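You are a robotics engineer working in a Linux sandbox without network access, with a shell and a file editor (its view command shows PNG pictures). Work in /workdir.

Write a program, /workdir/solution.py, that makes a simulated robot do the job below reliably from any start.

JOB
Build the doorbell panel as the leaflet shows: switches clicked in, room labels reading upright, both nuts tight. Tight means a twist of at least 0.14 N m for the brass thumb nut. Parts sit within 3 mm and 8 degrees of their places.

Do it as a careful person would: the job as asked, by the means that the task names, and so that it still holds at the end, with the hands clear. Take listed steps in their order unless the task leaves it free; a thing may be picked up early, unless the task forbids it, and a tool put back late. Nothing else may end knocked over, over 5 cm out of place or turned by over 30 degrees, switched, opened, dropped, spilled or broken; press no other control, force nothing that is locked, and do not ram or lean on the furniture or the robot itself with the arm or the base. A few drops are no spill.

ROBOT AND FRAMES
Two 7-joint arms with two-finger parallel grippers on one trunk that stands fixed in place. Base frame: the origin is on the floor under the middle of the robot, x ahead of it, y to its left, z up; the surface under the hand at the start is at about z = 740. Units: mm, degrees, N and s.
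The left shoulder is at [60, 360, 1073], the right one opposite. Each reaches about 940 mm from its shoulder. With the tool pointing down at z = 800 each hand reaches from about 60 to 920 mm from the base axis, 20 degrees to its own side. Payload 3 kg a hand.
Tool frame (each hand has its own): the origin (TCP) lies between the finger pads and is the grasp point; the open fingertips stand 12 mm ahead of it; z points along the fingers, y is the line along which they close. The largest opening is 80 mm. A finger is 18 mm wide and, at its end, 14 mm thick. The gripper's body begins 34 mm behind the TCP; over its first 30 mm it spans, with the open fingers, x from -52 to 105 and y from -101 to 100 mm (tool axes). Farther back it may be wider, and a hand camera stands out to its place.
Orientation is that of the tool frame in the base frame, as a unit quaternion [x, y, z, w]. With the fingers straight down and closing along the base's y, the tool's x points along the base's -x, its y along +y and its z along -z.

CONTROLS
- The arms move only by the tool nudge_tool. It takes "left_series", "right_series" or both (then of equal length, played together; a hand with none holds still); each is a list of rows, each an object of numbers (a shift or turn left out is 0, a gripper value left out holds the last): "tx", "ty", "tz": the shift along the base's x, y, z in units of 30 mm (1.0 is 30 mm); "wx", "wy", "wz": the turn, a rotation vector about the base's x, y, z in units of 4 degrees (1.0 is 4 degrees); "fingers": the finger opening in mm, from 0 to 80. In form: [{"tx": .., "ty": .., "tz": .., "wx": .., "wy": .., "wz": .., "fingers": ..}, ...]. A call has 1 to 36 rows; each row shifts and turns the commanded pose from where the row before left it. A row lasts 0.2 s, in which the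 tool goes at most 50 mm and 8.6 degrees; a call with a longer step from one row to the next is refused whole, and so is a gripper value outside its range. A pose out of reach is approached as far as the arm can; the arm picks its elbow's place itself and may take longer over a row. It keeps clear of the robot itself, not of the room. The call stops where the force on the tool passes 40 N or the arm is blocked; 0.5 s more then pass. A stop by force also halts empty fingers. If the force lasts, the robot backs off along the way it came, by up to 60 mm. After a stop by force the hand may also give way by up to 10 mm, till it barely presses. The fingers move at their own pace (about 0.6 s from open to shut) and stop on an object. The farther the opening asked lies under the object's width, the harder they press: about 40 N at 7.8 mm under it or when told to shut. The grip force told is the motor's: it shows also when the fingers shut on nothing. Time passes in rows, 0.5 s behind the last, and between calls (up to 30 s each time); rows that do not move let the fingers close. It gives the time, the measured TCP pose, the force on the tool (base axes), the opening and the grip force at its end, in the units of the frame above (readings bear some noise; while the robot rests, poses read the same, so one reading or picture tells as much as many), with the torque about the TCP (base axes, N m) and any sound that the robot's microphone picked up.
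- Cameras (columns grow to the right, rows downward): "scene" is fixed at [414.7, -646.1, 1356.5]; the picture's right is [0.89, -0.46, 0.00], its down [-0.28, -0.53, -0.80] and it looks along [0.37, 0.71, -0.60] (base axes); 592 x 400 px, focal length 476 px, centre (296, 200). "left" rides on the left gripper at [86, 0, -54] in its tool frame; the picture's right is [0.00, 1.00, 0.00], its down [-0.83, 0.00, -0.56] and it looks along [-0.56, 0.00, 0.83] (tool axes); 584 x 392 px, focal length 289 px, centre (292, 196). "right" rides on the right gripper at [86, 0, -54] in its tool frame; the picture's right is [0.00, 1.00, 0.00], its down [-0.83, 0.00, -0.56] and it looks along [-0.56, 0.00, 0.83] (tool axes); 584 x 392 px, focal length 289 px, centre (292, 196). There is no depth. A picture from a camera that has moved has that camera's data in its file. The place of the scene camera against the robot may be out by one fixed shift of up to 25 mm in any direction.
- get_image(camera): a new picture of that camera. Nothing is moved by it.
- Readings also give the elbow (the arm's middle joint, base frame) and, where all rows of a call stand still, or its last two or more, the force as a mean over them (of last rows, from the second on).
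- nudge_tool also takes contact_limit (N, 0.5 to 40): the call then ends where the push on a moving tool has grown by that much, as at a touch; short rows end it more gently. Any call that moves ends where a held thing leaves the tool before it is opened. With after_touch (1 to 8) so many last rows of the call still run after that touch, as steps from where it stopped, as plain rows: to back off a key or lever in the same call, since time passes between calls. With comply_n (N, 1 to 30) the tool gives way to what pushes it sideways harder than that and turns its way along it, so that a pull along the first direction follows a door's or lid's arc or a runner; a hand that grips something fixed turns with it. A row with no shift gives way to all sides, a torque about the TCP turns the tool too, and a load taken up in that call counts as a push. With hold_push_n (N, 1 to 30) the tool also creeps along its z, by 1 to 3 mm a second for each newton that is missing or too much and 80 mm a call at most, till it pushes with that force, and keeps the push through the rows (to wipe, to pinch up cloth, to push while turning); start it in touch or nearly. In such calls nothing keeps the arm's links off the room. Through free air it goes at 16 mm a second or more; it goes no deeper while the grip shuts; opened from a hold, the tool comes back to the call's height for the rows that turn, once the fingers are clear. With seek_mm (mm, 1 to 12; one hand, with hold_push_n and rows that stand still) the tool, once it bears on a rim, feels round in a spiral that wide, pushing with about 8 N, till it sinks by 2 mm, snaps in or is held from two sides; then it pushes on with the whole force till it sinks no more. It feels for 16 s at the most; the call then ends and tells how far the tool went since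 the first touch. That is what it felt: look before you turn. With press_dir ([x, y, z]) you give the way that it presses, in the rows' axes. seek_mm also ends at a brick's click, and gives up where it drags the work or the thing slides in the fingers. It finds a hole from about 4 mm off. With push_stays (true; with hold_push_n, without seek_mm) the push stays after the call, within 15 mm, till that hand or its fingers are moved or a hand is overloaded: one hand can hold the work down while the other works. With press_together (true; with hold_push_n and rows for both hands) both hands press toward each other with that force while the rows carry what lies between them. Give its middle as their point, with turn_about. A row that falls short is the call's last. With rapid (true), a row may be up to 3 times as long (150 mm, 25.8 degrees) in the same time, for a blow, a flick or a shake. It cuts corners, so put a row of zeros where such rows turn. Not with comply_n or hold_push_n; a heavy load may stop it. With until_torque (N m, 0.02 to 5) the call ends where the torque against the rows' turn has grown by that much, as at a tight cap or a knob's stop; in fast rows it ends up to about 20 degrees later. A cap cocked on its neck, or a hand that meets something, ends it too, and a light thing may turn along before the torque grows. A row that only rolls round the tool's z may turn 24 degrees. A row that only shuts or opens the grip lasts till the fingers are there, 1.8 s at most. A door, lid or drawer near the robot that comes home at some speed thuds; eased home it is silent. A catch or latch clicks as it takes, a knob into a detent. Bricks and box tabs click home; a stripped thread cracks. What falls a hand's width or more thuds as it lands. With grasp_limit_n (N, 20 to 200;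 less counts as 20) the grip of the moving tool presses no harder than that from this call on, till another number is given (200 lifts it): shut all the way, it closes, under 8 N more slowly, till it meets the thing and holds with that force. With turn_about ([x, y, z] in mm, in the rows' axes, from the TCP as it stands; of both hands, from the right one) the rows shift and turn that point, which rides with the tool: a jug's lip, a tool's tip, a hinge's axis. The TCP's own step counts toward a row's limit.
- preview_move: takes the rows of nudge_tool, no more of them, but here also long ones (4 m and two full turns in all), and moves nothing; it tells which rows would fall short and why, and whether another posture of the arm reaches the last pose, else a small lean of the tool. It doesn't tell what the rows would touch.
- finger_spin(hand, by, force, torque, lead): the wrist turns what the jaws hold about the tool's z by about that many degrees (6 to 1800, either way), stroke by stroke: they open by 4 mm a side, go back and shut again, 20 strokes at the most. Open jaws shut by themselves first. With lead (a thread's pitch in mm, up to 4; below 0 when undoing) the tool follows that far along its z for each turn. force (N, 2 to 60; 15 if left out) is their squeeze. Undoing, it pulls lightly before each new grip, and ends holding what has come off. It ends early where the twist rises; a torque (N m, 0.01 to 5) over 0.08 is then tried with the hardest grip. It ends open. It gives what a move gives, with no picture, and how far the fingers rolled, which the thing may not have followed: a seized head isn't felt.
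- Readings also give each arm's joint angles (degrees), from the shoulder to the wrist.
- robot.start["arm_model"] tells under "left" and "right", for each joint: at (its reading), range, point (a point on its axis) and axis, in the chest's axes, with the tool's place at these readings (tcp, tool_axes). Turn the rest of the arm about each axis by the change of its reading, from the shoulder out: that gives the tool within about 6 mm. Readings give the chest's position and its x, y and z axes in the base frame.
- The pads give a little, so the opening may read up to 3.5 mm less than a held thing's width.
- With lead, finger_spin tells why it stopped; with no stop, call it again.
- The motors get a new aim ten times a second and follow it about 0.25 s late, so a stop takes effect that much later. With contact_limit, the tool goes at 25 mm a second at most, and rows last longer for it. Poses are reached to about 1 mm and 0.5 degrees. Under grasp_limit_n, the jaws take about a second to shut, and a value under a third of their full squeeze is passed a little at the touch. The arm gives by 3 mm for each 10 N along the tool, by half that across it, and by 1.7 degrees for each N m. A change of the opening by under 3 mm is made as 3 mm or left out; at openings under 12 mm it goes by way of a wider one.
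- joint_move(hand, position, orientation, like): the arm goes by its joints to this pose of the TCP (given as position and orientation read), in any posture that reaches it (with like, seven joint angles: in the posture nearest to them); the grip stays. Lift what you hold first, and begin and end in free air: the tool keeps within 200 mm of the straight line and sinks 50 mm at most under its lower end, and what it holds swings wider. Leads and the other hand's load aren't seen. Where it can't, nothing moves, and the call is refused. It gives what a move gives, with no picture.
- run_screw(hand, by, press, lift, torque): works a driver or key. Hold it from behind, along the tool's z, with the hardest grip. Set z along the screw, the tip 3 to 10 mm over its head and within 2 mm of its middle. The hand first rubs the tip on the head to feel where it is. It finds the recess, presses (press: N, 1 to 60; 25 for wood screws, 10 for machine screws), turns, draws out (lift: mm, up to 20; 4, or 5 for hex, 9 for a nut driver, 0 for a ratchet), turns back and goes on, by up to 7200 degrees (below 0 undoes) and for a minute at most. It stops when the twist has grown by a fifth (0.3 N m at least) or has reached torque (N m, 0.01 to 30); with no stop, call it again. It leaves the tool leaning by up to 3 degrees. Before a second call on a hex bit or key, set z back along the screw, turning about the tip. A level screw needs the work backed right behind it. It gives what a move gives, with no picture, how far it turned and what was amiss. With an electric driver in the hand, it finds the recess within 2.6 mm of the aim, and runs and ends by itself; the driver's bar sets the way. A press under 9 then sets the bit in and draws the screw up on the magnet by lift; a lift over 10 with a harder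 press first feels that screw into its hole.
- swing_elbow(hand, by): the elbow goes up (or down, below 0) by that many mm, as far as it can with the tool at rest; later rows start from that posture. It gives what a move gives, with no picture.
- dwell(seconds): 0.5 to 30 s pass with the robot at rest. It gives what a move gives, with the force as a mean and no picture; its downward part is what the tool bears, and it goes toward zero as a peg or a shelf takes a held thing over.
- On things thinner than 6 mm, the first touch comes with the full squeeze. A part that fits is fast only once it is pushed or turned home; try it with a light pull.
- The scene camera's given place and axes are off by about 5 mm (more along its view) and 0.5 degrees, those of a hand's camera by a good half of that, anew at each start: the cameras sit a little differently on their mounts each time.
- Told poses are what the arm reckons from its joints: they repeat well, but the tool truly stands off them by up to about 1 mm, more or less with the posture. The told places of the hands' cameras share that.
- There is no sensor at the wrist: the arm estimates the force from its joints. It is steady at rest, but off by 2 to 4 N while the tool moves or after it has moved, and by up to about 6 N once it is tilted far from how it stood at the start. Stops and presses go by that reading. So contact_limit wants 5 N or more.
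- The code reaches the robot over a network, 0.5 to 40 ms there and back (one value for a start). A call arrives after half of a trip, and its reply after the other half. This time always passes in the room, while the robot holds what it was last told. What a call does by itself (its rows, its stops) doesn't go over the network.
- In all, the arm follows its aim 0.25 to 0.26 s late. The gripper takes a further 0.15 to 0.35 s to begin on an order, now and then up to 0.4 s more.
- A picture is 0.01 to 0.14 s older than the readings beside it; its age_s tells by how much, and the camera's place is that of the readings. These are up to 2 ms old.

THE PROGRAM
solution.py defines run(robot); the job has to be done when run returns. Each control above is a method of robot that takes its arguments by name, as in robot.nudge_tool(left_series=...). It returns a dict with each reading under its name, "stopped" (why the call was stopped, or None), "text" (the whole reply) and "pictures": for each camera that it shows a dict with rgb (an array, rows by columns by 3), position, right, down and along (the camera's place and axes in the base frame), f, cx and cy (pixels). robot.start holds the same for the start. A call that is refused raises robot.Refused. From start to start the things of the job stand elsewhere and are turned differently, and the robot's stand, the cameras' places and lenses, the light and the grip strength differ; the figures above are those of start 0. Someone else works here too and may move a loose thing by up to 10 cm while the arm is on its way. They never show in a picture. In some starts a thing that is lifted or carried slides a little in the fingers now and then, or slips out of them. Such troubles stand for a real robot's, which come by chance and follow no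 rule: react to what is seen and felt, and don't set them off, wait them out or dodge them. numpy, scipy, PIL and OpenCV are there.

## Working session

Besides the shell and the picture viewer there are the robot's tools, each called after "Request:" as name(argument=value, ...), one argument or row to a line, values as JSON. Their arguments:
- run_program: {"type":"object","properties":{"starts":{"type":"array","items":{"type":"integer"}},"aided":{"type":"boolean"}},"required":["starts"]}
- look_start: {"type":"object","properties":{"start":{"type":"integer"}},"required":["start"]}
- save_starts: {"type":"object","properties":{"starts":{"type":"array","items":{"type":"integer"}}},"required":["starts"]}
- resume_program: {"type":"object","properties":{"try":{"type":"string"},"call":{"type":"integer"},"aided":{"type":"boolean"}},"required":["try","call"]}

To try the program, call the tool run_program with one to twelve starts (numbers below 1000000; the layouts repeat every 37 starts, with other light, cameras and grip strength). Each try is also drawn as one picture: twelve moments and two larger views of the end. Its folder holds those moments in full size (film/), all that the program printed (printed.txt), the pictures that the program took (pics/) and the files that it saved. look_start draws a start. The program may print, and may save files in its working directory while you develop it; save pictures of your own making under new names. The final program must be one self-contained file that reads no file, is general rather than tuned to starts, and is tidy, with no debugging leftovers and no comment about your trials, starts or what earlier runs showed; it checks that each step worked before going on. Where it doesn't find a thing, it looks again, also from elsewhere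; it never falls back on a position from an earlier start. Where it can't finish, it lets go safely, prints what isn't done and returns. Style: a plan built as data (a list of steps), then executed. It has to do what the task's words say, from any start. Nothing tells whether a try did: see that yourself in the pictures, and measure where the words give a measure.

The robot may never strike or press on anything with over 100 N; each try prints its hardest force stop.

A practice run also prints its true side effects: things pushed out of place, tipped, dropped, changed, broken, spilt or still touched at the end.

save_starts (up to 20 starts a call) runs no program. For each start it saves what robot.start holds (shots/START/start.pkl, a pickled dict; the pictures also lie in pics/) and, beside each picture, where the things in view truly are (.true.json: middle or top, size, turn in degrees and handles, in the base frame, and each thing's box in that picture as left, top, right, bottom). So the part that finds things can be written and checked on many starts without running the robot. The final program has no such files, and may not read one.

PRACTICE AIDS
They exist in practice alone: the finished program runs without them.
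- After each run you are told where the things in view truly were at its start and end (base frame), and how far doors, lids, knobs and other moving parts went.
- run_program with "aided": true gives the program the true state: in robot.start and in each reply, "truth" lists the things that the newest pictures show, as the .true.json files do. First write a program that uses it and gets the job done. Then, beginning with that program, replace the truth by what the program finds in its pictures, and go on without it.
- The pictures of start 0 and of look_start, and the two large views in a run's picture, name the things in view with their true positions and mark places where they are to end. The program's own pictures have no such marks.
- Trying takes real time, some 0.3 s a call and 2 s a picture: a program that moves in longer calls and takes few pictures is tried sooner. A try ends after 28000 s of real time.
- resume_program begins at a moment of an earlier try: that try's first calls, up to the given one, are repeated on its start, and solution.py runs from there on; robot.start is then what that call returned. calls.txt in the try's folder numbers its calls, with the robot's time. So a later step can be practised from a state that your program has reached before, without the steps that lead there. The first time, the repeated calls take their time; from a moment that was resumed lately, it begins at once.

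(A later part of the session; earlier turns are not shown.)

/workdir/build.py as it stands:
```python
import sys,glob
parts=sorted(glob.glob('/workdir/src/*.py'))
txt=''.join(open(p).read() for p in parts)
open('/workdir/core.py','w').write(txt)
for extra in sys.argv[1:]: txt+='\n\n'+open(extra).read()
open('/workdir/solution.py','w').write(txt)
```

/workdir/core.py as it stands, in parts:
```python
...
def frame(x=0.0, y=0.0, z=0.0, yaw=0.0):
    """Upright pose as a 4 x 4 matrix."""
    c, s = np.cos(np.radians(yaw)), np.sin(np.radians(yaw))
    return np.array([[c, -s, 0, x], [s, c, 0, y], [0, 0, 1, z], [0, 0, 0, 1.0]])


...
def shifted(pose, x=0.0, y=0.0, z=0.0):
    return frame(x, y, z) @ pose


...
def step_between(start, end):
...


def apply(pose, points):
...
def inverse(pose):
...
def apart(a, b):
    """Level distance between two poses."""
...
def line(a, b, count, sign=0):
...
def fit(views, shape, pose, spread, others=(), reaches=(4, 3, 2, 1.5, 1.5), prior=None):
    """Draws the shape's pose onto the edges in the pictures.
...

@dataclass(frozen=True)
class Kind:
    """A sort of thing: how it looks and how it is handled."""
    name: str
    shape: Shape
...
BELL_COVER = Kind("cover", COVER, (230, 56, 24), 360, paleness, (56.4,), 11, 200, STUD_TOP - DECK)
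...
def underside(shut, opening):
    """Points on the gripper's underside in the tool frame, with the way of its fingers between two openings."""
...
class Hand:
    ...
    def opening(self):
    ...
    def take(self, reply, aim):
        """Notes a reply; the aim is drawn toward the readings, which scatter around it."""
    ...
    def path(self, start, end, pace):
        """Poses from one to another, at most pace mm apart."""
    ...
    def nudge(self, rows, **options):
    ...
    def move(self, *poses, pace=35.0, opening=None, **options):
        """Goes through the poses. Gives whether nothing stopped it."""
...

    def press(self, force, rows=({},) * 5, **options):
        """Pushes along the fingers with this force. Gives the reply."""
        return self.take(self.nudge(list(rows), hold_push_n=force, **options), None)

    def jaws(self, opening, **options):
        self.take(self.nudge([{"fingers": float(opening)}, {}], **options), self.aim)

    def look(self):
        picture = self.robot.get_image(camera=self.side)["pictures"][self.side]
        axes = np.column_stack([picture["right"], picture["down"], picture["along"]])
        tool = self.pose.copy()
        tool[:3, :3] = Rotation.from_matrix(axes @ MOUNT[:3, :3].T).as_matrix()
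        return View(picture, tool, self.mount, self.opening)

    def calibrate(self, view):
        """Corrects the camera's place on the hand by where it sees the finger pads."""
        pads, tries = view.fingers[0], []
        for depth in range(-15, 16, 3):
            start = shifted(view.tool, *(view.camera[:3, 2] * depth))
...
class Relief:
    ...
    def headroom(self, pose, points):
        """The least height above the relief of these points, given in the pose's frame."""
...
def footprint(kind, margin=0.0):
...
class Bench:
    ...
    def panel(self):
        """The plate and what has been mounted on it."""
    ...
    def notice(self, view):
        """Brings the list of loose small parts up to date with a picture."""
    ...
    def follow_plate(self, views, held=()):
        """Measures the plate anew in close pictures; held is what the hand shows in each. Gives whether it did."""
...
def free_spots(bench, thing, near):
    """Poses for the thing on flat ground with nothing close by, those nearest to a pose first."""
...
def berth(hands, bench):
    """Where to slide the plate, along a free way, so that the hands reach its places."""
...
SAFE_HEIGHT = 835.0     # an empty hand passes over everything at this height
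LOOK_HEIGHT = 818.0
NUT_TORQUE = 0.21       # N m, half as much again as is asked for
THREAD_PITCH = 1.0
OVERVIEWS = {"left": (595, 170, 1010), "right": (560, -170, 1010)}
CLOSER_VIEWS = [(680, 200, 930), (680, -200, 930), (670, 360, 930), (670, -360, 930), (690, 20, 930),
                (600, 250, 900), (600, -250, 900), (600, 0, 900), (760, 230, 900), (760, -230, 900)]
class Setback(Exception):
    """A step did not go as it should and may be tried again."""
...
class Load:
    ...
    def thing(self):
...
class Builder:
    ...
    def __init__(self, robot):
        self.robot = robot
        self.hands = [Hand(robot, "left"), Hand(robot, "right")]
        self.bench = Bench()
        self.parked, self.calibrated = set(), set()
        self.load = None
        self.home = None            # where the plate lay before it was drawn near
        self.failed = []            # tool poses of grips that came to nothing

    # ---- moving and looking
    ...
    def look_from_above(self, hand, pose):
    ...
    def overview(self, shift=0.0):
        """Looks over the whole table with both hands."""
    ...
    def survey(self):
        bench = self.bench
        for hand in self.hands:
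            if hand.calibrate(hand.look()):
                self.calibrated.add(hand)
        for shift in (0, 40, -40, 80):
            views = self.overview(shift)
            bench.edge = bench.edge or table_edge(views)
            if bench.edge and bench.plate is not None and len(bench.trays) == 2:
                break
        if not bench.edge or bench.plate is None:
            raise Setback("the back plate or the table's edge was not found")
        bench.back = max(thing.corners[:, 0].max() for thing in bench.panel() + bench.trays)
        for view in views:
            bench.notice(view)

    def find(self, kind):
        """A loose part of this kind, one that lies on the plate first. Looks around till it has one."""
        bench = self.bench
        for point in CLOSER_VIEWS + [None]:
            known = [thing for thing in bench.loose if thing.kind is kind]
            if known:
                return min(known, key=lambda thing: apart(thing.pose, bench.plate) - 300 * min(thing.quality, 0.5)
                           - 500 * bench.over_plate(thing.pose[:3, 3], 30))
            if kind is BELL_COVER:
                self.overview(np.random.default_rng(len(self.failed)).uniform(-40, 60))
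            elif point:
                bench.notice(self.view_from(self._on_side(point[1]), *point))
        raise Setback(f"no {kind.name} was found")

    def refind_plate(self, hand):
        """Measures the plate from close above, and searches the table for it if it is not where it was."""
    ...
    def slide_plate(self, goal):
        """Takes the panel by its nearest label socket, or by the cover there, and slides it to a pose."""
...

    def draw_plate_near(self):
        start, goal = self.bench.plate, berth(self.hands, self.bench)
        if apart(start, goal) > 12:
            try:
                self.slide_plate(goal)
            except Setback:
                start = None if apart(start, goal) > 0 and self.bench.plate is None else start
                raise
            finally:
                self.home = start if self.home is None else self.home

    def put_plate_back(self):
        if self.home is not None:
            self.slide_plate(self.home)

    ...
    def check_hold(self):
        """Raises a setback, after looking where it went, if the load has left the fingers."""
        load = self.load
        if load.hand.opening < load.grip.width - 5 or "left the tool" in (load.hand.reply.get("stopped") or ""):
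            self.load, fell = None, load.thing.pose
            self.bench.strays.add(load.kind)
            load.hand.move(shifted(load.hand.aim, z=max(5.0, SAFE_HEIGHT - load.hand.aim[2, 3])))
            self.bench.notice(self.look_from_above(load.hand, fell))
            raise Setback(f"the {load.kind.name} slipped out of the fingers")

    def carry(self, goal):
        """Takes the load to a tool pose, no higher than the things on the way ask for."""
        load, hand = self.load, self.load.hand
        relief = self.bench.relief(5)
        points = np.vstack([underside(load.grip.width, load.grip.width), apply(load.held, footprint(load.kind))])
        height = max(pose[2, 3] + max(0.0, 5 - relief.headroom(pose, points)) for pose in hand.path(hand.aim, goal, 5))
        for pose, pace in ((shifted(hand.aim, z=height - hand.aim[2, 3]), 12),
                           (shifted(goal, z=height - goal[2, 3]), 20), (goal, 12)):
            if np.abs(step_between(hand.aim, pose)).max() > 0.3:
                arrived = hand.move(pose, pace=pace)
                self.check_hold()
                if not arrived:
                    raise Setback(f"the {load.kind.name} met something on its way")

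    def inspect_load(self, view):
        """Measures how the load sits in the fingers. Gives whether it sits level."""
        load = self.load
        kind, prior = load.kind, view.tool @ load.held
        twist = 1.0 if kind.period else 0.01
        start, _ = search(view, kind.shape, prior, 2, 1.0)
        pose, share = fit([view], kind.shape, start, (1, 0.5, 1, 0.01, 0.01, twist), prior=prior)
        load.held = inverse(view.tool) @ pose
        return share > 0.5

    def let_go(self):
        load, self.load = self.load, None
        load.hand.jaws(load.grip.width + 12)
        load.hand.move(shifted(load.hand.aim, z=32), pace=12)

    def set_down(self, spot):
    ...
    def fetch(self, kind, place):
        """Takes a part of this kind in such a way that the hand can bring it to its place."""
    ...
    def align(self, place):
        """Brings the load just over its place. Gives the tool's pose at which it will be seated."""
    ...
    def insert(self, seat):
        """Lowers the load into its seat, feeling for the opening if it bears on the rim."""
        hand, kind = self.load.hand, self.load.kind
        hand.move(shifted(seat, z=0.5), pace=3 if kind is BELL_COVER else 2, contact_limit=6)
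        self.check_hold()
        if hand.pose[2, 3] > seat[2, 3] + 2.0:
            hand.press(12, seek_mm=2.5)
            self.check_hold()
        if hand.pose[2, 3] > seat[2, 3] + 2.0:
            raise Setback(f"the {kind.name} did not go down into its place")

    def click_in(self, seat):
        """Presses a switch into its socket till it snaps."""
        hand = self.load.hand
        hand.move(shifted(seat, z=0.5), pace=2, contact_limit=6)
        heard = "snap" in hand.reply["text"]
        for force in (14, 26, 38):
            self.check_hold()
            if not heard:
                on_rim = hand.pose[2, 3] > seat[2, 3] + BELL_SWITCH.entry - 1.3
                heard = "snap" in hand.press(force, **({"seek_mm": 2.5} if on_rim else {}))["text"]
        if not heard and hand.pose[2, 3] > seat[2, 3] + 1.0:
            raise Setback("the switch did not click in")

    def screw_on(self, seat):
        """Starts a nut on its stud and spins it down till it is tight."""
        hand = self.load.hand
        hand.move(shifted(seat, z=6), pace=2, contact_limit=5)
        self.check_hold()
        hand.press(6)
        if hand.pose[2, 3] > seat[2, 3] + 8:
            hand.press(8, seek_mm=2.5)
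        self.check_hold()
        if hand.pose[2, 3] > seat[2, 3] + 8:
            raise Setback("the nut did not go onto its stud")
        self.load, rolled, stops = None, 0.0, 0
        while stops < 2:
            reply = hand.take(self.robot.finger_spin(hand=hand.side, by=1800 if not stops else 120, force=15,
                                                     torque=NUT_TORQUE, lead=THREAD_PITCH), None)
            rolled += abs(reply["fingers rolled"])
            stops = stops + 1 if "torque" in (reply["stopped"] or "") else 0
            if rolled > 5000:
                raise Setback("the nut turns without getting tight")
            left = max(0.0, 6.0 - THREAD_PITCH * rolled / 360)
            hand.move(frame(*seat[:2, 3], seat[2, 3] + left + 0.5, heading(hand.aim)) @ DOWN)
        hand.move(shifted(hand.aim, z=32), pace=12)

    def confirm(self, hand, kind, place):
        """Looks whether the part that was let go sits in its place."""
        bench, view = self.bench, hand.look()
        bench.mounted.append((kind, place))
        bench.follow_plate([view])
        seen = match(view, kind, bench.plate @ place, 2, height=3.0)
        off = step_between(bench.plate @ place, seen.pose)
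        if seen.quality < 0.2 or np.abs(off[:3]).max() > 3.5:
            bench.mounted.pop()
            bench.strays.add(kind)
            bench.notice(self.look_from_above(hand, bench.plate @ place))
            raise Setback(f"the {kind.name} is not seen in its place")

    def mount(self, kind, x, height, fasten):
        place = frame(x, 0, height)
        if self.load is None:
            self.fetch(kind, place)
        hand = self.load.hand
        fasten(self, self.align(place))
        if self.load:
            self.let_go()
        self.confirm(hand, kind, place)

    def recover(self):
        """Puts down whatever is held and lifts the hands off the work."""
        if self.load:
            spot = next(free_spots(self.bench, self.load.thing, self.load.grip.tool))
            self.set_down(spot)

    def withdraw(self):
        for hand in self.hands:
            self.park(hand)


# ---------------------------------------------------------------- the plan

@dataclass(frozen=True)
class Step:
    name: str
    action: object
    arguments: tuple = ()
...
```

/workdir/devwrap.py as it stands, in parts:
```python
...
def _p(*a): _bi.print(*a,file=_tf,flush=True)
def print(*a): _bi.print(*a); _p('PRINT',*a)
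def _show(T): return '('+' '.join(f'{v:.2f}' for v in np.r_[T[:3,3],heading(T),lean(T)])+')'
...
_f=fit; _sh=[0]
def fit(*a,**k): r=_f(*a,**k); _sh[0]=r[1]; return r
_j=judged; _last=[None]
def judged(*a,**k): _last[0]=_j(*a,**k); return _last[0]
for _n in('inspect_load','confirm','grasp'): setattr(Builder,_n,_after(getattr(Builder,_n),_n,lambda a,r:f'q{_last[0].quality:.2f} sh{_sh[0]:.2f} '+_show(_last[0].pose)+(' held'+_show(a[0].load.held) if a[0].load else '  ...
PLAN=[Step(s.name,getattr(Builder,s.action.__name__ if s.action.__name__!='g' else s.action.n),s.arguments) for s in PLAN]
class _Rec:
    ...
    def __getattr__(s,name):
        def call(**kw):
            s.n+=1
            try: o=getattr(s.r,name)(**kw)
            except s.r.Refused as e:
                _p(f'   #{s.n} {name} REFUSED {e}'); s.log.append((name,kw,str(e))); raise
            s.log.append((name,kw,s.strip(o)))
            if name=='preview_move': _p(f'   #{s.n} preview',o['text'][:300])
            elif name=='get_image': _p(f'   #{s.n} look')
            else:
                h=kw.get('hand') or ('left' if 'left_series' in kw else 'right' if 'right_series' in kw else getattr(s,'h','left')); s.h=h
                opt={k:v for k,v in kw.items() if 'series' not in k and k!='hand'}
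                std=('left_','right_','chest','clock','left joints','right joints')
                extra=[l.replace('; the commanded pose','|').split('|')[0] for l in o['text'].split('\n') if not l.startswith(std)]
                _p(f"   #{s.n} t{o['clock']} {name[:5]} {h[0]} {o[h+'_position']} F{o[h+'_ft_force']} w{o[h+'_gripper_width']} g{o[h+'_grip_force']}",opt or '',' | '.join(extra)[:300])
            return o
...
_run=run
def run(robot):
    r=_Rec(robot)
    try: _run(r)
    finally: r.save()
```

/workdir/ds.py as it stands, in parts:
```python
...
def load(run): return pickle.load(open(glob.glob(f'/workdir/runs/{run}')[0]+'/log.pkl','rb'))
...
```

```bash
cd /workdir && cat runs/016*/printed.txt; python3 - <<'E'
import pickle
log=pickle.load(open('runs/015_start7/log.pkl','rb'))
seen=set()
for i,(n,kw,o) in enumerate(log):
    if isinstance(o,str): print(i,o); continue
    if 'hold_push_n' in kw or (o.get('stopped')):
        print(i,n,{k:v for k,v in kw.items() if 'series' not in k}); print('\n'.join(l for l in o['text'].split('\n') if not l.startswith(('left_','right_','chest'))), '\n STOP:',o['stopped']); 
print(log[5][2].keys())
E
```

```text
10 [697.5, 23.7, 780.0] [-0.7, 1.9, 9.7] 56.8 chest axes: [[1.0, 0.0, 0.0003], [0.0, 1.0, 0.0], [-0.0003, 0.0, 1.0]] None
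14 [697.4, 23.7, 780.0] [0.6, 2.1, 12.6] 58.4 chest axes: [[1.0, 0.0, 0.0003], [0.0, 1.0, 0.0], [-0.0003, 0.0, 1.0]] None
18 [697.1, 23.9, 779.8] [1.7, 0.7, 17.3] 59.9 chest axes: [[1.0, 0.0, 0.0004], [0.0, 1.0, 0.0], [-0.0004, 0.0, 1.0]] None
22 [696.9, 24.0, 778.8] [-0.8, 0.4, 20.2] 61.4 heard: snap None
[697.8  24.3 778.3]
[694.8  25.8 775.7] [3.3, 1.1, -1.2]
[694.3  25.7 785.8] [1.8, 0.3, -0.7]
[694.3  25.5 795.3] [2.8, 0.2, -2.3]
33 nudge_tool {'hold_push_n': 14}
clock: 56.8
left joints allow a turn about the tool's z of: [260.0, -110.0] 
 STOP: None
34 nudge_tool {'hold_push_n': 26}
clock: 58.4
left joints allow a turn about the tool's z of: [260.0, -110.0] 
 STOP: None
35 38 is not a number from 1 to 30
56 nudge_tool {'contact_limit': 6}
clock: 86.5
left joints allow a turn about the tool's z of: [260.0, -110.0]
stopped in row 4 (left hand): the force on the tool changed by as much as was asked; the commanded pose now lies on the row's line, as far along as the tool got 
 STOP: stopped in row 4 (left hand): the force on the tool changed by as much as was asked; the commanded pose now lies on the row's line, as far along as the tool got
57 nudge_tool {'hold_push_n': 14, 'seek_mm': 2.5}
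clock: 103.7
left joints allow a turn about the tool's z of: [260.0, -110.0]
the left tool went since the first touch: [2.4, 6.5, -0.1] 
 STOP: None
58 nudge_tool {'hold_push_n': 26}
clock: 105.2
left joints allow a turn about the tool's z of: [260.0, -110.0]
heard: snap 
 STOP: None
80 nudge_tool {'contact_limit': 5}
clock: 136.8
left joints allow a turn about the tool's z of: [250.0, -150.0]
stopped in row 3 (left hand): the force on the tool changed by as much as was asked; the commanded pose now lies on the row's line, as far along as the tool got 
 STOP: stopped in row 3 (left hand): the force on the tool changed by as much as was asked; the commanded pose now lies on the row's line, as far along as the tool got
113 nudge_tool {'contact_limit': 5}
clock: 184.8
left joints allow a turn about the tool's z of: [160.0, -240.0]
stopped in row 4 (left hand): the force on the tool changed by as much as was asked; the commanded pose now lies on the row's line, as far along as the tool got 
 STOP: stopped in row 4 (left hand): the force on the tool changed by as much as was asked; the commanded pose now lies on the row's line, as far along as the tool got
dict_keys(['stopped', 'text', 'taken', 'truth', 'pictures'])
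```

```bash
cd /workdir && cut -c1-220 runs/015_start7/trace.txt | head -120
```

```text
> survey
   #1 look
   #2 look
> overview 0
   #3 t2.2 nudge r [479.3, -399.6, 980.4] F[-0.9, 1.0, -0.3] w79.9 g0.1  
   #4 t3.8 nudge l [595.5, 170.0, 1009.6] F[2.3, 0.6, -2.1] w79.9 g0.0  
   #5 look
   #6 t6.0 nudge l [479.5, 400.3, 980.6] F[2.4, -2.4, -1.3] w79.9 g0.0  
   #7 t8.8 nudge r [559.4, -171.3, 1009.5] F[0.7, 0.4, -0.9] w79.9 g0.1  
   #8 look
< overview  [View, View]
     notice but[717,296,744]q0.90 but[745,218,744]q0.89 but[745,160,744]q0.81 swi[669,160,744]q0.63 nut[819,178,744]q0.63 swi[722,382,740]q0.62 cov[762,-227,745]q0.62 red[746,-147,744]q0.61 swi[669,218,744]q0.60 nut[818,
     notice but[717,296,744]q0.90 but[745,218,744]q0.89 but[747,166,744]q0.77 yel[679,-155,744]q0.69 swi[722,382,740]q0.62 cov[762,-227,745]q0.62 swi[669,218,744]q0.60 nut[818,257,744]q0.60 red[750,-142,744]q0.55 blu[818
> draw_plate_near
> slide_plate (650.82 23.14 740.00 0.80 0.00)
> refind_plate left
   #9 t24.4 nudge r [480.3, -400.0, 979.5] F[-0.3, 2.2, 0.3] w79.9 g0.0  
   #10 t27.7 nudge l [760.4, 32.1, 861.1] F[2.2, -0.1, 1.3] w79.9 g0.1  
   #11 look
     plate (760.29 33.87 739.57 4.82 0.00) q0.82 sh0.97
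   #12 t29.1 nudge l [716.9, 29.8, 800.2] F[2.4, 1.5, -1.6] w67.0 g0.1  
   #13 t30.6 nudge l [716.6, 30.0, 775.8] F[4.1, 0.3, -0.9] w67.0 g0.1 {'contact_limit': 8} 
   #14 t32.6 nudge l [716.5, 30.5, 775.8] F[2.5, 0.1, -1.8] w46.4 g26.8 {'grasp_limit_n': 30} 
   #15 t36.0 nudge l [606.7, 22.7, 774.8] F[1.7, 0.7, -2.0] w46.4 g26.9  
   #16 t38.1 nudge l [606.9, 22.4, 775.8] F[-1.2, -0.4, -0.6] w66.2 g0.0  
> refind_plate left
   #17 t39.2 nudge l [606.9, 22.5, 835.3] F[0.3, 0.6, -0.3] w66.2 g0.0  
   #18 t40.1 nudge l [649.3, 23.1, 860.0] F[1.7, 0.8, -0.9] w79.9 g0.1  
   #19 look
     plate (652.22 22.96 739.56 0.91 0.00) q0.79 sh0.97
> mount switch 45.60 21.00 function
> choose switch(671.32 165.44 743.96 89.00 0.00) (697.81 23.68 760.56 0.91 0.00)
< choose  left(671.32 165.44 761.46 -1.00 0.00) o44 c0.0
> look_at switch(671.32 165.44 743.96 89.00 0.00) left(671.32 165.44 761.46 -1.00 0.00) o44 c0.0
   #20 t42.0 nudge l [671.2, 166.2, 818.2] F[1.3, 1.6, -0.9] w60.5 g0.1  
   #21 look
     notice but[745,218,744]q0.89 but[718,298,744]q0.79 yel[679,-155,744]q0.69 nut[820,179,744]q0.67 swi[670,161,744]q0.66 but[746,161,744]q0.62 swi[722,382,740]q0.62 cov[762,-227,745]q0.62 nut[818,257,744]q0.60 swi[670,
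< look_at  switch(669.75 161.26 744.01 0.61 0.00)
> choose switch(669.75 161.26 744.01 0.61 0.00) (697.81 23.68 760.56 0.91 0.00)
< choose  left(669.75 161.26 761.51 0.61 0.00) o44 c0.0
> grasp switch(669.75 161.26 744.01 0.61 0.00) left(669.75 161.26 761.51 0.61 0.00) o44 c0.0
   #22 t45.5 nudge l [669.1, 160.6, 785.4] F[1.7, -1.5, -1.9] w43.9 g0.0  
   #23 look
   #24 t47.0 nudge l [669.2, 160.8, 761.7] F[1.7, 0.7, -2.2] w43.9 g0.0 {'contact_limit': 8} 
   #25 t48.4 nudge l [669.3, 160.7, 761.8] F[1.7, 0.6, -2.3] w21.2 g38.8 {'grasp_limit_n': 200} 
< grasp  True
     grasp q0.61 sh0.98 (669.77 161.17 744.12 0.28 0.00) held(-0.40 0.00 17.68 0.00 0.23)
> align (45.60 0.00 21.00 0.00 0.00)
   #26 t49.5 nudge l [669.0, 161.8, 789.2] F[1.9, 0.9, -2.9] w21.2 g38.7  
   #27 t51.6 nudge l [696.8, 24.1, 789.0] F[0.7, -0.1, -2.4] w21.2 g39.4  
   #28 t52.4 nudge l [697.1, 23.6, 788.2] F[2.5, -0.4, -1.0] w21.2 g39.2  
   #29 look
> inspect_load View
< inspect_load  True
     inspect_load q0.61 sh0.98 (669.77 161.17 744.12 0.28 0.00) held(-0.29 -0.01 17.43 0.10 0.23)
     plate (651.82 23.19 740.06 0.93 0.00) q0.84 sh0.98
   #30 t53.2 nudge l [697.2, 23.5, 789.4] F[3.3, -2.4, -0.6] w21.2 g38.9  
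   #31 t54.0 nudge l [697.2, 23.6, 786.4] F[1.4, 0.0, 2.3] w21.2 g38.8  
< align  (697.05 23.94 778.49 1.03 0.23)
   #32 t55.3 nudge l [697.6, 23.6, 780.3] F[1.7, 0.6, 0.7] w21.2 g38.9 {'contact_limit': 6} 
   #33 t56.8 nudge l [697.7, 23.6, 779.8] F[-6.3, 5.8, 14.5] w21.2 g38.7 {'hold_push_n': 14} 
   #34 t58.4 nudge l [697.3, 23.7, 779.6] F[-12.0, 8.9, 25.7] w21.2 g38.8 {'hold_push_n': 26} 
   #35 nudge_tool REFUSED 38 is not a number from 1 to 30
< mount RAISED Refused('38 is not a number from 1 to 30')
PRINT click in switch 1: 38 is not a number from 1 to 30
> recover
> set_down (800.00 90.00 740.00 1.16 0.00)
   #36 t59.6 nudge l [696.7, 24.0, 796.9] F[2.5, -1.3, -2.1] w21.2 g39.3  
   #37 t61.5 nudge l [799.9, 90.1, 813.6] F[1.3, 0.2, -0.5] w21.2 g39.8  
   #38 t63.1 nudge l [799.9, 89.7, 762.9] F[0.3, 0.3, -0.8] w21.2 g38.9  
   #39 t64.5 nudge l [799.8, 89.9, 757.8] F[2.7, 0.4, 1.8] w21.2 g38.4 {'contact_limit': 5} 
> let_go
   #40 t65.7 nudge l [799.9, 89.2, 757.1] F[2.9, -1.0, 0.6] w33.8 g0.2  
   #41 t66.8 nudge l [799.8, 90.4, 788.8] F[1.5, 0.9, -0.5] w34.2 g0.1  
> mount switch 45.60 21.00 function
> choose switch(800.13 89.89 740.00 0.59 0.00) (697.41 23.93 761.06 0.93 0.00)
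< choose  left(800.09 93.89 757.50 -89.41 0.00) o44 c6.0
> look_at switch(800.13 89.89 740.00 0.59 0.00) left(800.09 93.89 757.50 -89.41 0.00) o44 c6.0
   #42 t67.7 nudge l [800.2, 89.8, 835.0] F[1.8, 0.9, -1.4] w34.2 g0.0  
   #43 t70.9 nudge l [799.9, 93.1, 818.5] F[0.5, -0.6, -1.6] w60.1 g0.2  
   #44 look
     notice but[745,218,744]q0.89 but[744,163,744]q0.88 but[718,298,744]q0.79 swi[800,90,740]q0.74 yel[679,-155,744]q0.69 nut[820,179,744]q0.67 swi[722,382,740]q0.62 cov[762,-227,745]q0.62 nut[818,257,744]q0.60 swi[670,2
< look_at  switch(800.22 89.67 739.95 89.69 0.00)
> choose switch(800.22 89.67 739.95 89.69 0.00) (697.41 23.93 761.06 0.93 0.00)
< choose  left(800.24 93.67 757.45 -90.31 0.00) o44 c6.0
> grasp switch(800.22 89.67 739.95 89.69 0.00) left(800.24 93.67 757.45 -90.31 0.00) o44 c6.0
   #45 t74.5 nudge l [799.9, 92.9, 781.3] F[2.0, -1.8, 0.3] w44.3 g0.0  
   #46 look
   #47 t76.1 nudge l [800.8, 93.2, 757.4] F[2.5, 0.9, -1.2] w44.3 g0.1 {'contact_limit': 8} 
   #48 t77.6 nudge l [800.8, 93.2, 757.7] F[2.5, 0.8, -1.1] w21.2 g38.9 {'grasp_limit_n': 200} 
< grasp  True
     grasp q0.51 sh0.99 (800.48 89.71 740.02 89.74 0.00) held(-3.50 0.00 17.68 0.00 0.16)
> align (45.60 0.00 21.00 0.00 0.00)
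   #49 t78.8 nudge l [800.5, 93.0, 788.8] F[2.0, -0.5, -2.4] w21.2 g38.7  
   #50 t82.0 nudge l [694.2, 22.4, 789.9] F[2.0, 0.7, -1.2] w21.2 g39.5  
   #51 t82.7 nudge l [694.1, 23.3, 788.5] F[1.4, -0.6, -1.1] w21.2 g38.5  
   #52 look
> inspect_load View
< inspect_load  True
     inspect_load q0.51 sh0.96 (800.48 89.71 740.02 89.74 0.00) held(-3.24 -0.03 17.16 0.06 0.16)
     plate (652.03 23.12 740.02 0.93 0.00) q0.81 sh0.96
   #53 t83.6 nudge l [694.1, 23.3, 788.6] F[1.4, -0.8, -1.2] w21.2 g39.2  
   #54 t84.3 nudge l [694.1, 23.3, 788.6] F[1.2, 0.2, -2.2] w21.2 g39.1  
   #55 t85.0 nudge l [694.5, 23.1, 785.7] F[1.5, 1.0, -1.9] w21.2 g38.5  
< align  (694.38 23.78 778.18 0.99 0.16)
   #56 t86.5 nudge l [694.2, 23.4, 781.3] F[2.3, 1.6, -0.1] w21.2 g38.3 {'contact_limit': 6} stopped in row 4 (left hand): the force on the tool changed by as much as was asked
   #57 t103.7 nudge l [696.9, 30.0, 779.6] F[-3.1, -2.9, 8.2] w21.2 g39.2 {'hold_push_n': 14, 'seek_mm': 2.5} the left tool went since the first touch: [2.4, 6.5, -0.1]
   #58 t105.2 nudge l [696.7, 30.0, 778.6] F[-13.0, 0.3, 25.8] w21.2 g39.2 {'hold_push_n': 26} heard: snap
> let_go
   #59 t107.4 nudge l [697.1, 30.1, 778.6] F[1.0, -2.5, -0.4] w34.2 g0.1  
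   #60 t108.5 nudge l [697.4, 32.6, 796.8] F[1.3, 0.5, -2.0] w34.2 g0.0  
> confirm left switch (45.60 0.00 21.00 0.00 0.00)
   #61 look
     plate (655.09 29.42 740.04 0.56 0.00) q0.79 sh0.94
   #62 t110.2 nudge l [701.0, 29.3, 859.8] F[1.5, 0.1, -2.9] w79.9 g0.0  
   #63 look
     notice but[744,220,744]q0.84 but[745,163,744]q0.83 but[718,298,744]q0.79 nut[818,259,744]q0.75 yel[679,-155,744]q0.69 nut[820,179,744]q0.67 swi[722,382,740]q0.62 cov[762,-227,745]q0.62 swi[670,219,744]q0.58 blu[818,
< confirm RAISED Setback('the switch is not seen in its place')
< mount RAISED Setback('the switch is not seen in its place')
PRINT click in switch 1: the switch is not seen in its place
```

```bash
cd /workdir && python3 - <<'E'
import re
p='src/d_arm.py'; s=open(p).read()
s=s.replace('''    def press(self, force, rows=({},) * 5, **options):
        """Pushes along the fingers with this force. Gives the reply."""
        return self.take(self.nudge(list(rows), hold_push_n=force, **options), None)
''','''    def press(self, force, rows=({},) * 5, **options):
        """Pushes along the fingers with this force. The next move has to be a rise."""
        self.take(self.nudge(list(rows), hold_push_n=force, **options), None)

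    def rub(self, force, radius):
        """Pushes lightly and goes round in a spiral, twisting a little, to let a thing find its opening."""
        t = np.linspace(0, 1, 25)
        size, angle = radius * np.minimum(1.6 * t, 1) * (t < 1), 5 * np.pi * t
        way = np.c_[size * np.cos(angle) / 30, size * np.sin(angle) / 30, size * np.sin(1.5 * angle) / 4]
        self.press(force, [{}] * 2 + [dict(zip(("tx", "ty", "wz"), map(float, step))) for step in np.diff(way, axis=0)])

    def rise(self):
        """Goes up in one long stroke, which also takes up the slack that a push leaves in the arm."""
        self.take(self.nudge([{"tz": 1.3}]), None)

    def heard(self, sound):
        return any(line.startswith("heard") and sound in line for line in self.reply["text"].splitlines())
''')
open(p,'w').write(s)

p='src/g_skills.py'; s=open(p).read()
a=s.index('    def draw_plate_near(self):'); b=s.index('    def put_plate_back')
s=s[:a]+'''    def draw_plate_near(self):
        goal = berth(self.hands, self.bench)
        if apart(self.bench.plate, goal) > 12:
            self.home = self.bench.plate if self.home is None else self.home
            self.slide_plate(goal)

'''+s[b:]
s=s.replace('''        for point in CLOSER_VIEWS + [None]:
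''','''        for number, point in enumerate(CLOSER_VIEWS + [None]):
''').replace('''            if kind is BELL_COVER:
                self.overview(np.random.default_rng(len(self.failed)).uniform(-40, 60))
            elif point:
''','''            if kind is BELL_COVER and number < len(OVERVIEW_SHIFTS):
                self.overview(OVERVIEW_SHIFTS[number])
            elif kind is not BELL_COVER and point:
''').replace('for shift in (0, 40, -40, 80):','for shift in OVERVIEW_SHIFTS:').replace('CLOSER_VIEWS = [','OVERVIEW_SHIFTS = (0, 40, -40, 80)\nCLOSER_VIEWS = [')
s=s.replace('''        self.failed = []            # tool poses of grips that came to nothing
''','')
s=s.replace('''            load.hand.move(shifted(load.hand.aim, z=max(5.0, SAFE_HEIGHT - load.hand.aim[2, 3])))
''','''            load.hand.rise()
''')
a=s.index('    def carry(self, goal):'); b=s.index('    def inspect_load')
s=s[:a]+'''    def carry(self, goal):
        """Takes the load to a tool pose, no higher than the things on the way ask for."""
        load, hand = self.load, self.load.hand
        relief = self.bench.relief(5)
        points = np.vstack([underside(load.grip.width, load.grip.width), apply(load.held, footprint(load.kind))])
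        height = max(pose[2, 3] + max(0.0, 3 - relief.headroom(pose, points)) for pose in hand.path(hand.aim, goal, 5))
        if apart(hand.aim, goal) > 15:
            height = max(height + 2, CARRY_HEIGHT + hand.pose[2, 3] - load.thing.pose[2, 3])
        legs = [(goal, 12)]
        if apart(hand.aim, goal) > 3:
            legs = [(shifted(hand.aim, z=height - hand.aim[2, 3]), 12), (shifted(goal, z=height - goal[2, 3]), 20)] + legs
        for pose, pace in legs:
            if np.abs(step_between(hand.aim, pose)).max() > (0.4 if pose is goal else 2.0):
                arrived = hand.move(pose, pace=pace)
                self.check_hold()
                if not arrived:
                    raise Setback(f"the {load.kind.name} met something on its way")

'''+s[b:]
s=s.replace('LOOK_HEIGHT = 818.0\n','LOOK_HEIGHT = 818.0\nCARRY_HEIGHT = 772.0    # a load\'s foot passes over any loose part at this height\n')
s=s.replace('''        load.hand.jaws(load.grip.width + 12)
        load.hand.move(shifted(load.hand.aim, z=32), pace=12)
''','''        load.hand.jaws(load.grip.width + 12)
        load.hand.rise()
''')
a=s.index('    def click_in(self, seat):'); b=s.index('    def screw_on')
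s=s[:a]+'''    def click_in(self, seat):
        """Presses a switch into its socket till it snaps."""
        hand = self.load.hand

        def on_rim():
            self.check_hold()
            return hand.pose[2, 3] > seat[2, 3] + 2.4

        hand.move(shifted(seat, z=0.5), pace=2, contact_limit=6)
        if on_rim():
            hand.rub(6, 1.6)
        for force in (12, 20, 30, 30):
            if not hand.heard("snap") and not (on_rim() and force > 12):
                hand.press(force, comply_n=2)
        if not hand.heard("snap") and hand.pose[2, 3] > seat[2, 3] + 0.5:
            raise Setback("the switch did not click in")

'''+s[b:]
a=s.index('    def confirm(self'); b=s.index('    def withdraw')
s=s[:a]+'''    def confirm(self, hand, kind, place):
        """Looks whether the part that was let go sits in its place, from a second point if the first leaves doubt."""
        bench = self.bench
        others = bench.panel()
        bench.mounted.append((kind, place))
        for close in (True, False):
            view = hand.look() if close else self.look_from_above(hand, bench.plate @ place)
            bench.follow_plate([view])
            others = [thing.solid for thing in bench.panel()[:-1]]
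            pose, share = fit([view], kind.shape, bench.plate @ place, (1, 1, 1, 0.01, 0.01, 0.01), others, (3, 2, 1.5))
            if share > 0.6 and np.abs(step_between(bench.plate @ place, pose)).max() < 2.5:
                return
        bench.mounted.pop()
        bench.strays.add(kind)
        bench.notice(view)
        raise Setback(f"the {kind.name} is not seen in its place")

    def mount(self, kind, x, height, fasten):
        """Fetches a part, fastens it in its place on the plate and checks it."""
        place = frame(x, 0, height)
        self.fetch(kind, place)
        hand = self.load.hand
        for last in (False, False, True):
            try:
                fasten(self, self.align(place))
                break
            except Miss:
                hand.rise()
                if last:
                    raise
        if self.load:
            self.let_go()
        self.confirm(hand, kind, place)

    def recover(self):
        """Puts down whatever is held and looks at the plate again."""
        if self.load:
            self.set_down(next(free_spots(self.bench, self.load.thing, self.load.grip.tool)))
        if self.bench.plate is not None:
            self.refind_plate(min(self.hands, key=lambda hand: hand in self.parked))

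'''+s[b:]
s=s.replace("        others = bench.panel()\n        bench.mounted.append","        bench.mounted.append")
s=s.replace('''

@dataclass
class Load:''','''

class Miss(Setback):
    """A part that is still held did not go into its place."""


@dataclass
class Load:''')
for t in('the switch did not click in','the nut did not go onto its stud'): s=s.replace(f'raise Setback("{t}")',f'raise Miss("{t}")')
s=s.replace('raise Setback(f"the {kind.name} did not go down','raise Miss(f"the {kind.name} did not go down')
s=s.replace('''        hand.move(shifted(hand.aim, z=32), pace=12)

    def confirm''','''        hand.rise()

    def confirm''')
open(p,'w').write(s)
p='devwrap.py'; s=open(p).read()
s=s.replace("def fit(*a,**k): r=_f(*a,**k); _sh[0]=r[1]; return r","_po=[None]\ndef fit(*a,**k): r=_f(*a,**k); _sh[0]=r[1]; _po[0]=r[0]; return r")
s=s.replace("""f'q{_last[0].quality:.2f} sh{_sh[0]:.2f} '+_show(_last[0].pose)+(' held'+_show(a[0].load.held) if a[0].load else ' rel'+_show(inverse(a[0].bench.plate)@_last[0].pose))""","""f'q{_last[0].quality:.2f} sh{_sh[0]:.2f} '+_show(_po[0])+(' held'+_show(a[0].load.held) if a[0].load else ' rel'+_show(inverse(a[0].bench.plate)@_po[0]))""")
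s=s.replace("std=('left_','right_','chest','clock','left joints','right joints')","std=('left_','right_','chest','clock','left joints','right joints','left joint','right joint')")
s=s.replace("    try: _run(r)\n","    try: _run(r)\n    except Exception:\n        import traceback; _p(traceback.format_exc()); raise\n")
open(p,'w').write(s)
E
python3 build.py devwrap.py && python3 -c "
import ast;ast.parse(open('solution.py').read())" && python3 -m pyflakes core.py 2>/dev/null | head
```

```text
(no output)
```

Request:
run_program(
  starts=[7],
  aided=true,
)

```text
start 7: the program did not end by itself; ended at 37047 s after 26524 calls; force stops 0; side effects: none; picture: runs/017_start7/film.png
truly, at the start (base frame, mm): bell back plate middle [761.0, 35.0, 768.0], turned -85.0 degrees; bell button middle [718.0, 298.0, 753.0], turned 1.0 degrees; red room label middle [746.0, -142.0, 756.0], turned -79.0 degrees; bell button middle [745.0, 220.0, 753.0], turned 90.0 degrees; yellow room label middle [677.0, -156.0, 756.0], turned -79.0 degrees; bell button middle [745.0, 162.0, 753.0], turned 90.0 degrees; blue room label middle [815.0, -129.0, 756.0], turned -79.0 degrees; bell cover middle [762.0, -227.0, 756.0], turned -79.0 degrees; bell switch middle [723.0, 385.0, 750.0], turned 73.0 degrees; bell switch middle [670.0, 220.0, 754.0], turned -90.0 degrees; bell switch middle [670.0, 162.0, 754.0], turned -90.0 degrees; brass thumb nut middle [820.0, 260.0, 752.0], turned 90.0 degrees; brass thumb nut middle [820.0, 180.0, 752.0], turned 90.0 degrees; teal cover tray middle [755.0, -191.0, 746.0], turned -79.0 degrees; teal switch tray middle [745.0, 220.0, 746.0], turned -90.0 degrees
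truly, at the end (base frame, mm): bell back plate middle [665.0, 36.0, 768.0], turned -93.0 degrees; bell button middle [594.0, 39.0, 785.0], turned 141.0 degrees; red room label middle [737.0, 33.0, 773.0], turned -93.0 degrees; bell button middle [652.0, 37.0, 785.0], turned 84.0 degrees; yellow room label middle [679.0, 36.0, 773.0], turned -93.0 degrees; bell button middle [710.0, 34.0, 785.0], turned 87.0 degrees; blue room label middle [621.0, 38.0, 773.0], turned -93.0 degrees; bell cover middle [665.0, 36.0, 773.0], turned -93.0 degrees; brass thumb nut middle [565.0, 41.0, 793.0], turned 74.0 degrees; brass thumb nut middle [764.0, 31.0, 793.0], turned 77.0 degrees; teal switch tray middle [745.0, 220.0, 746.0], turned -90.0 degrees; teal cover tray middle [755.0, -191.0, 746.0], turned -79.0 degrees
```

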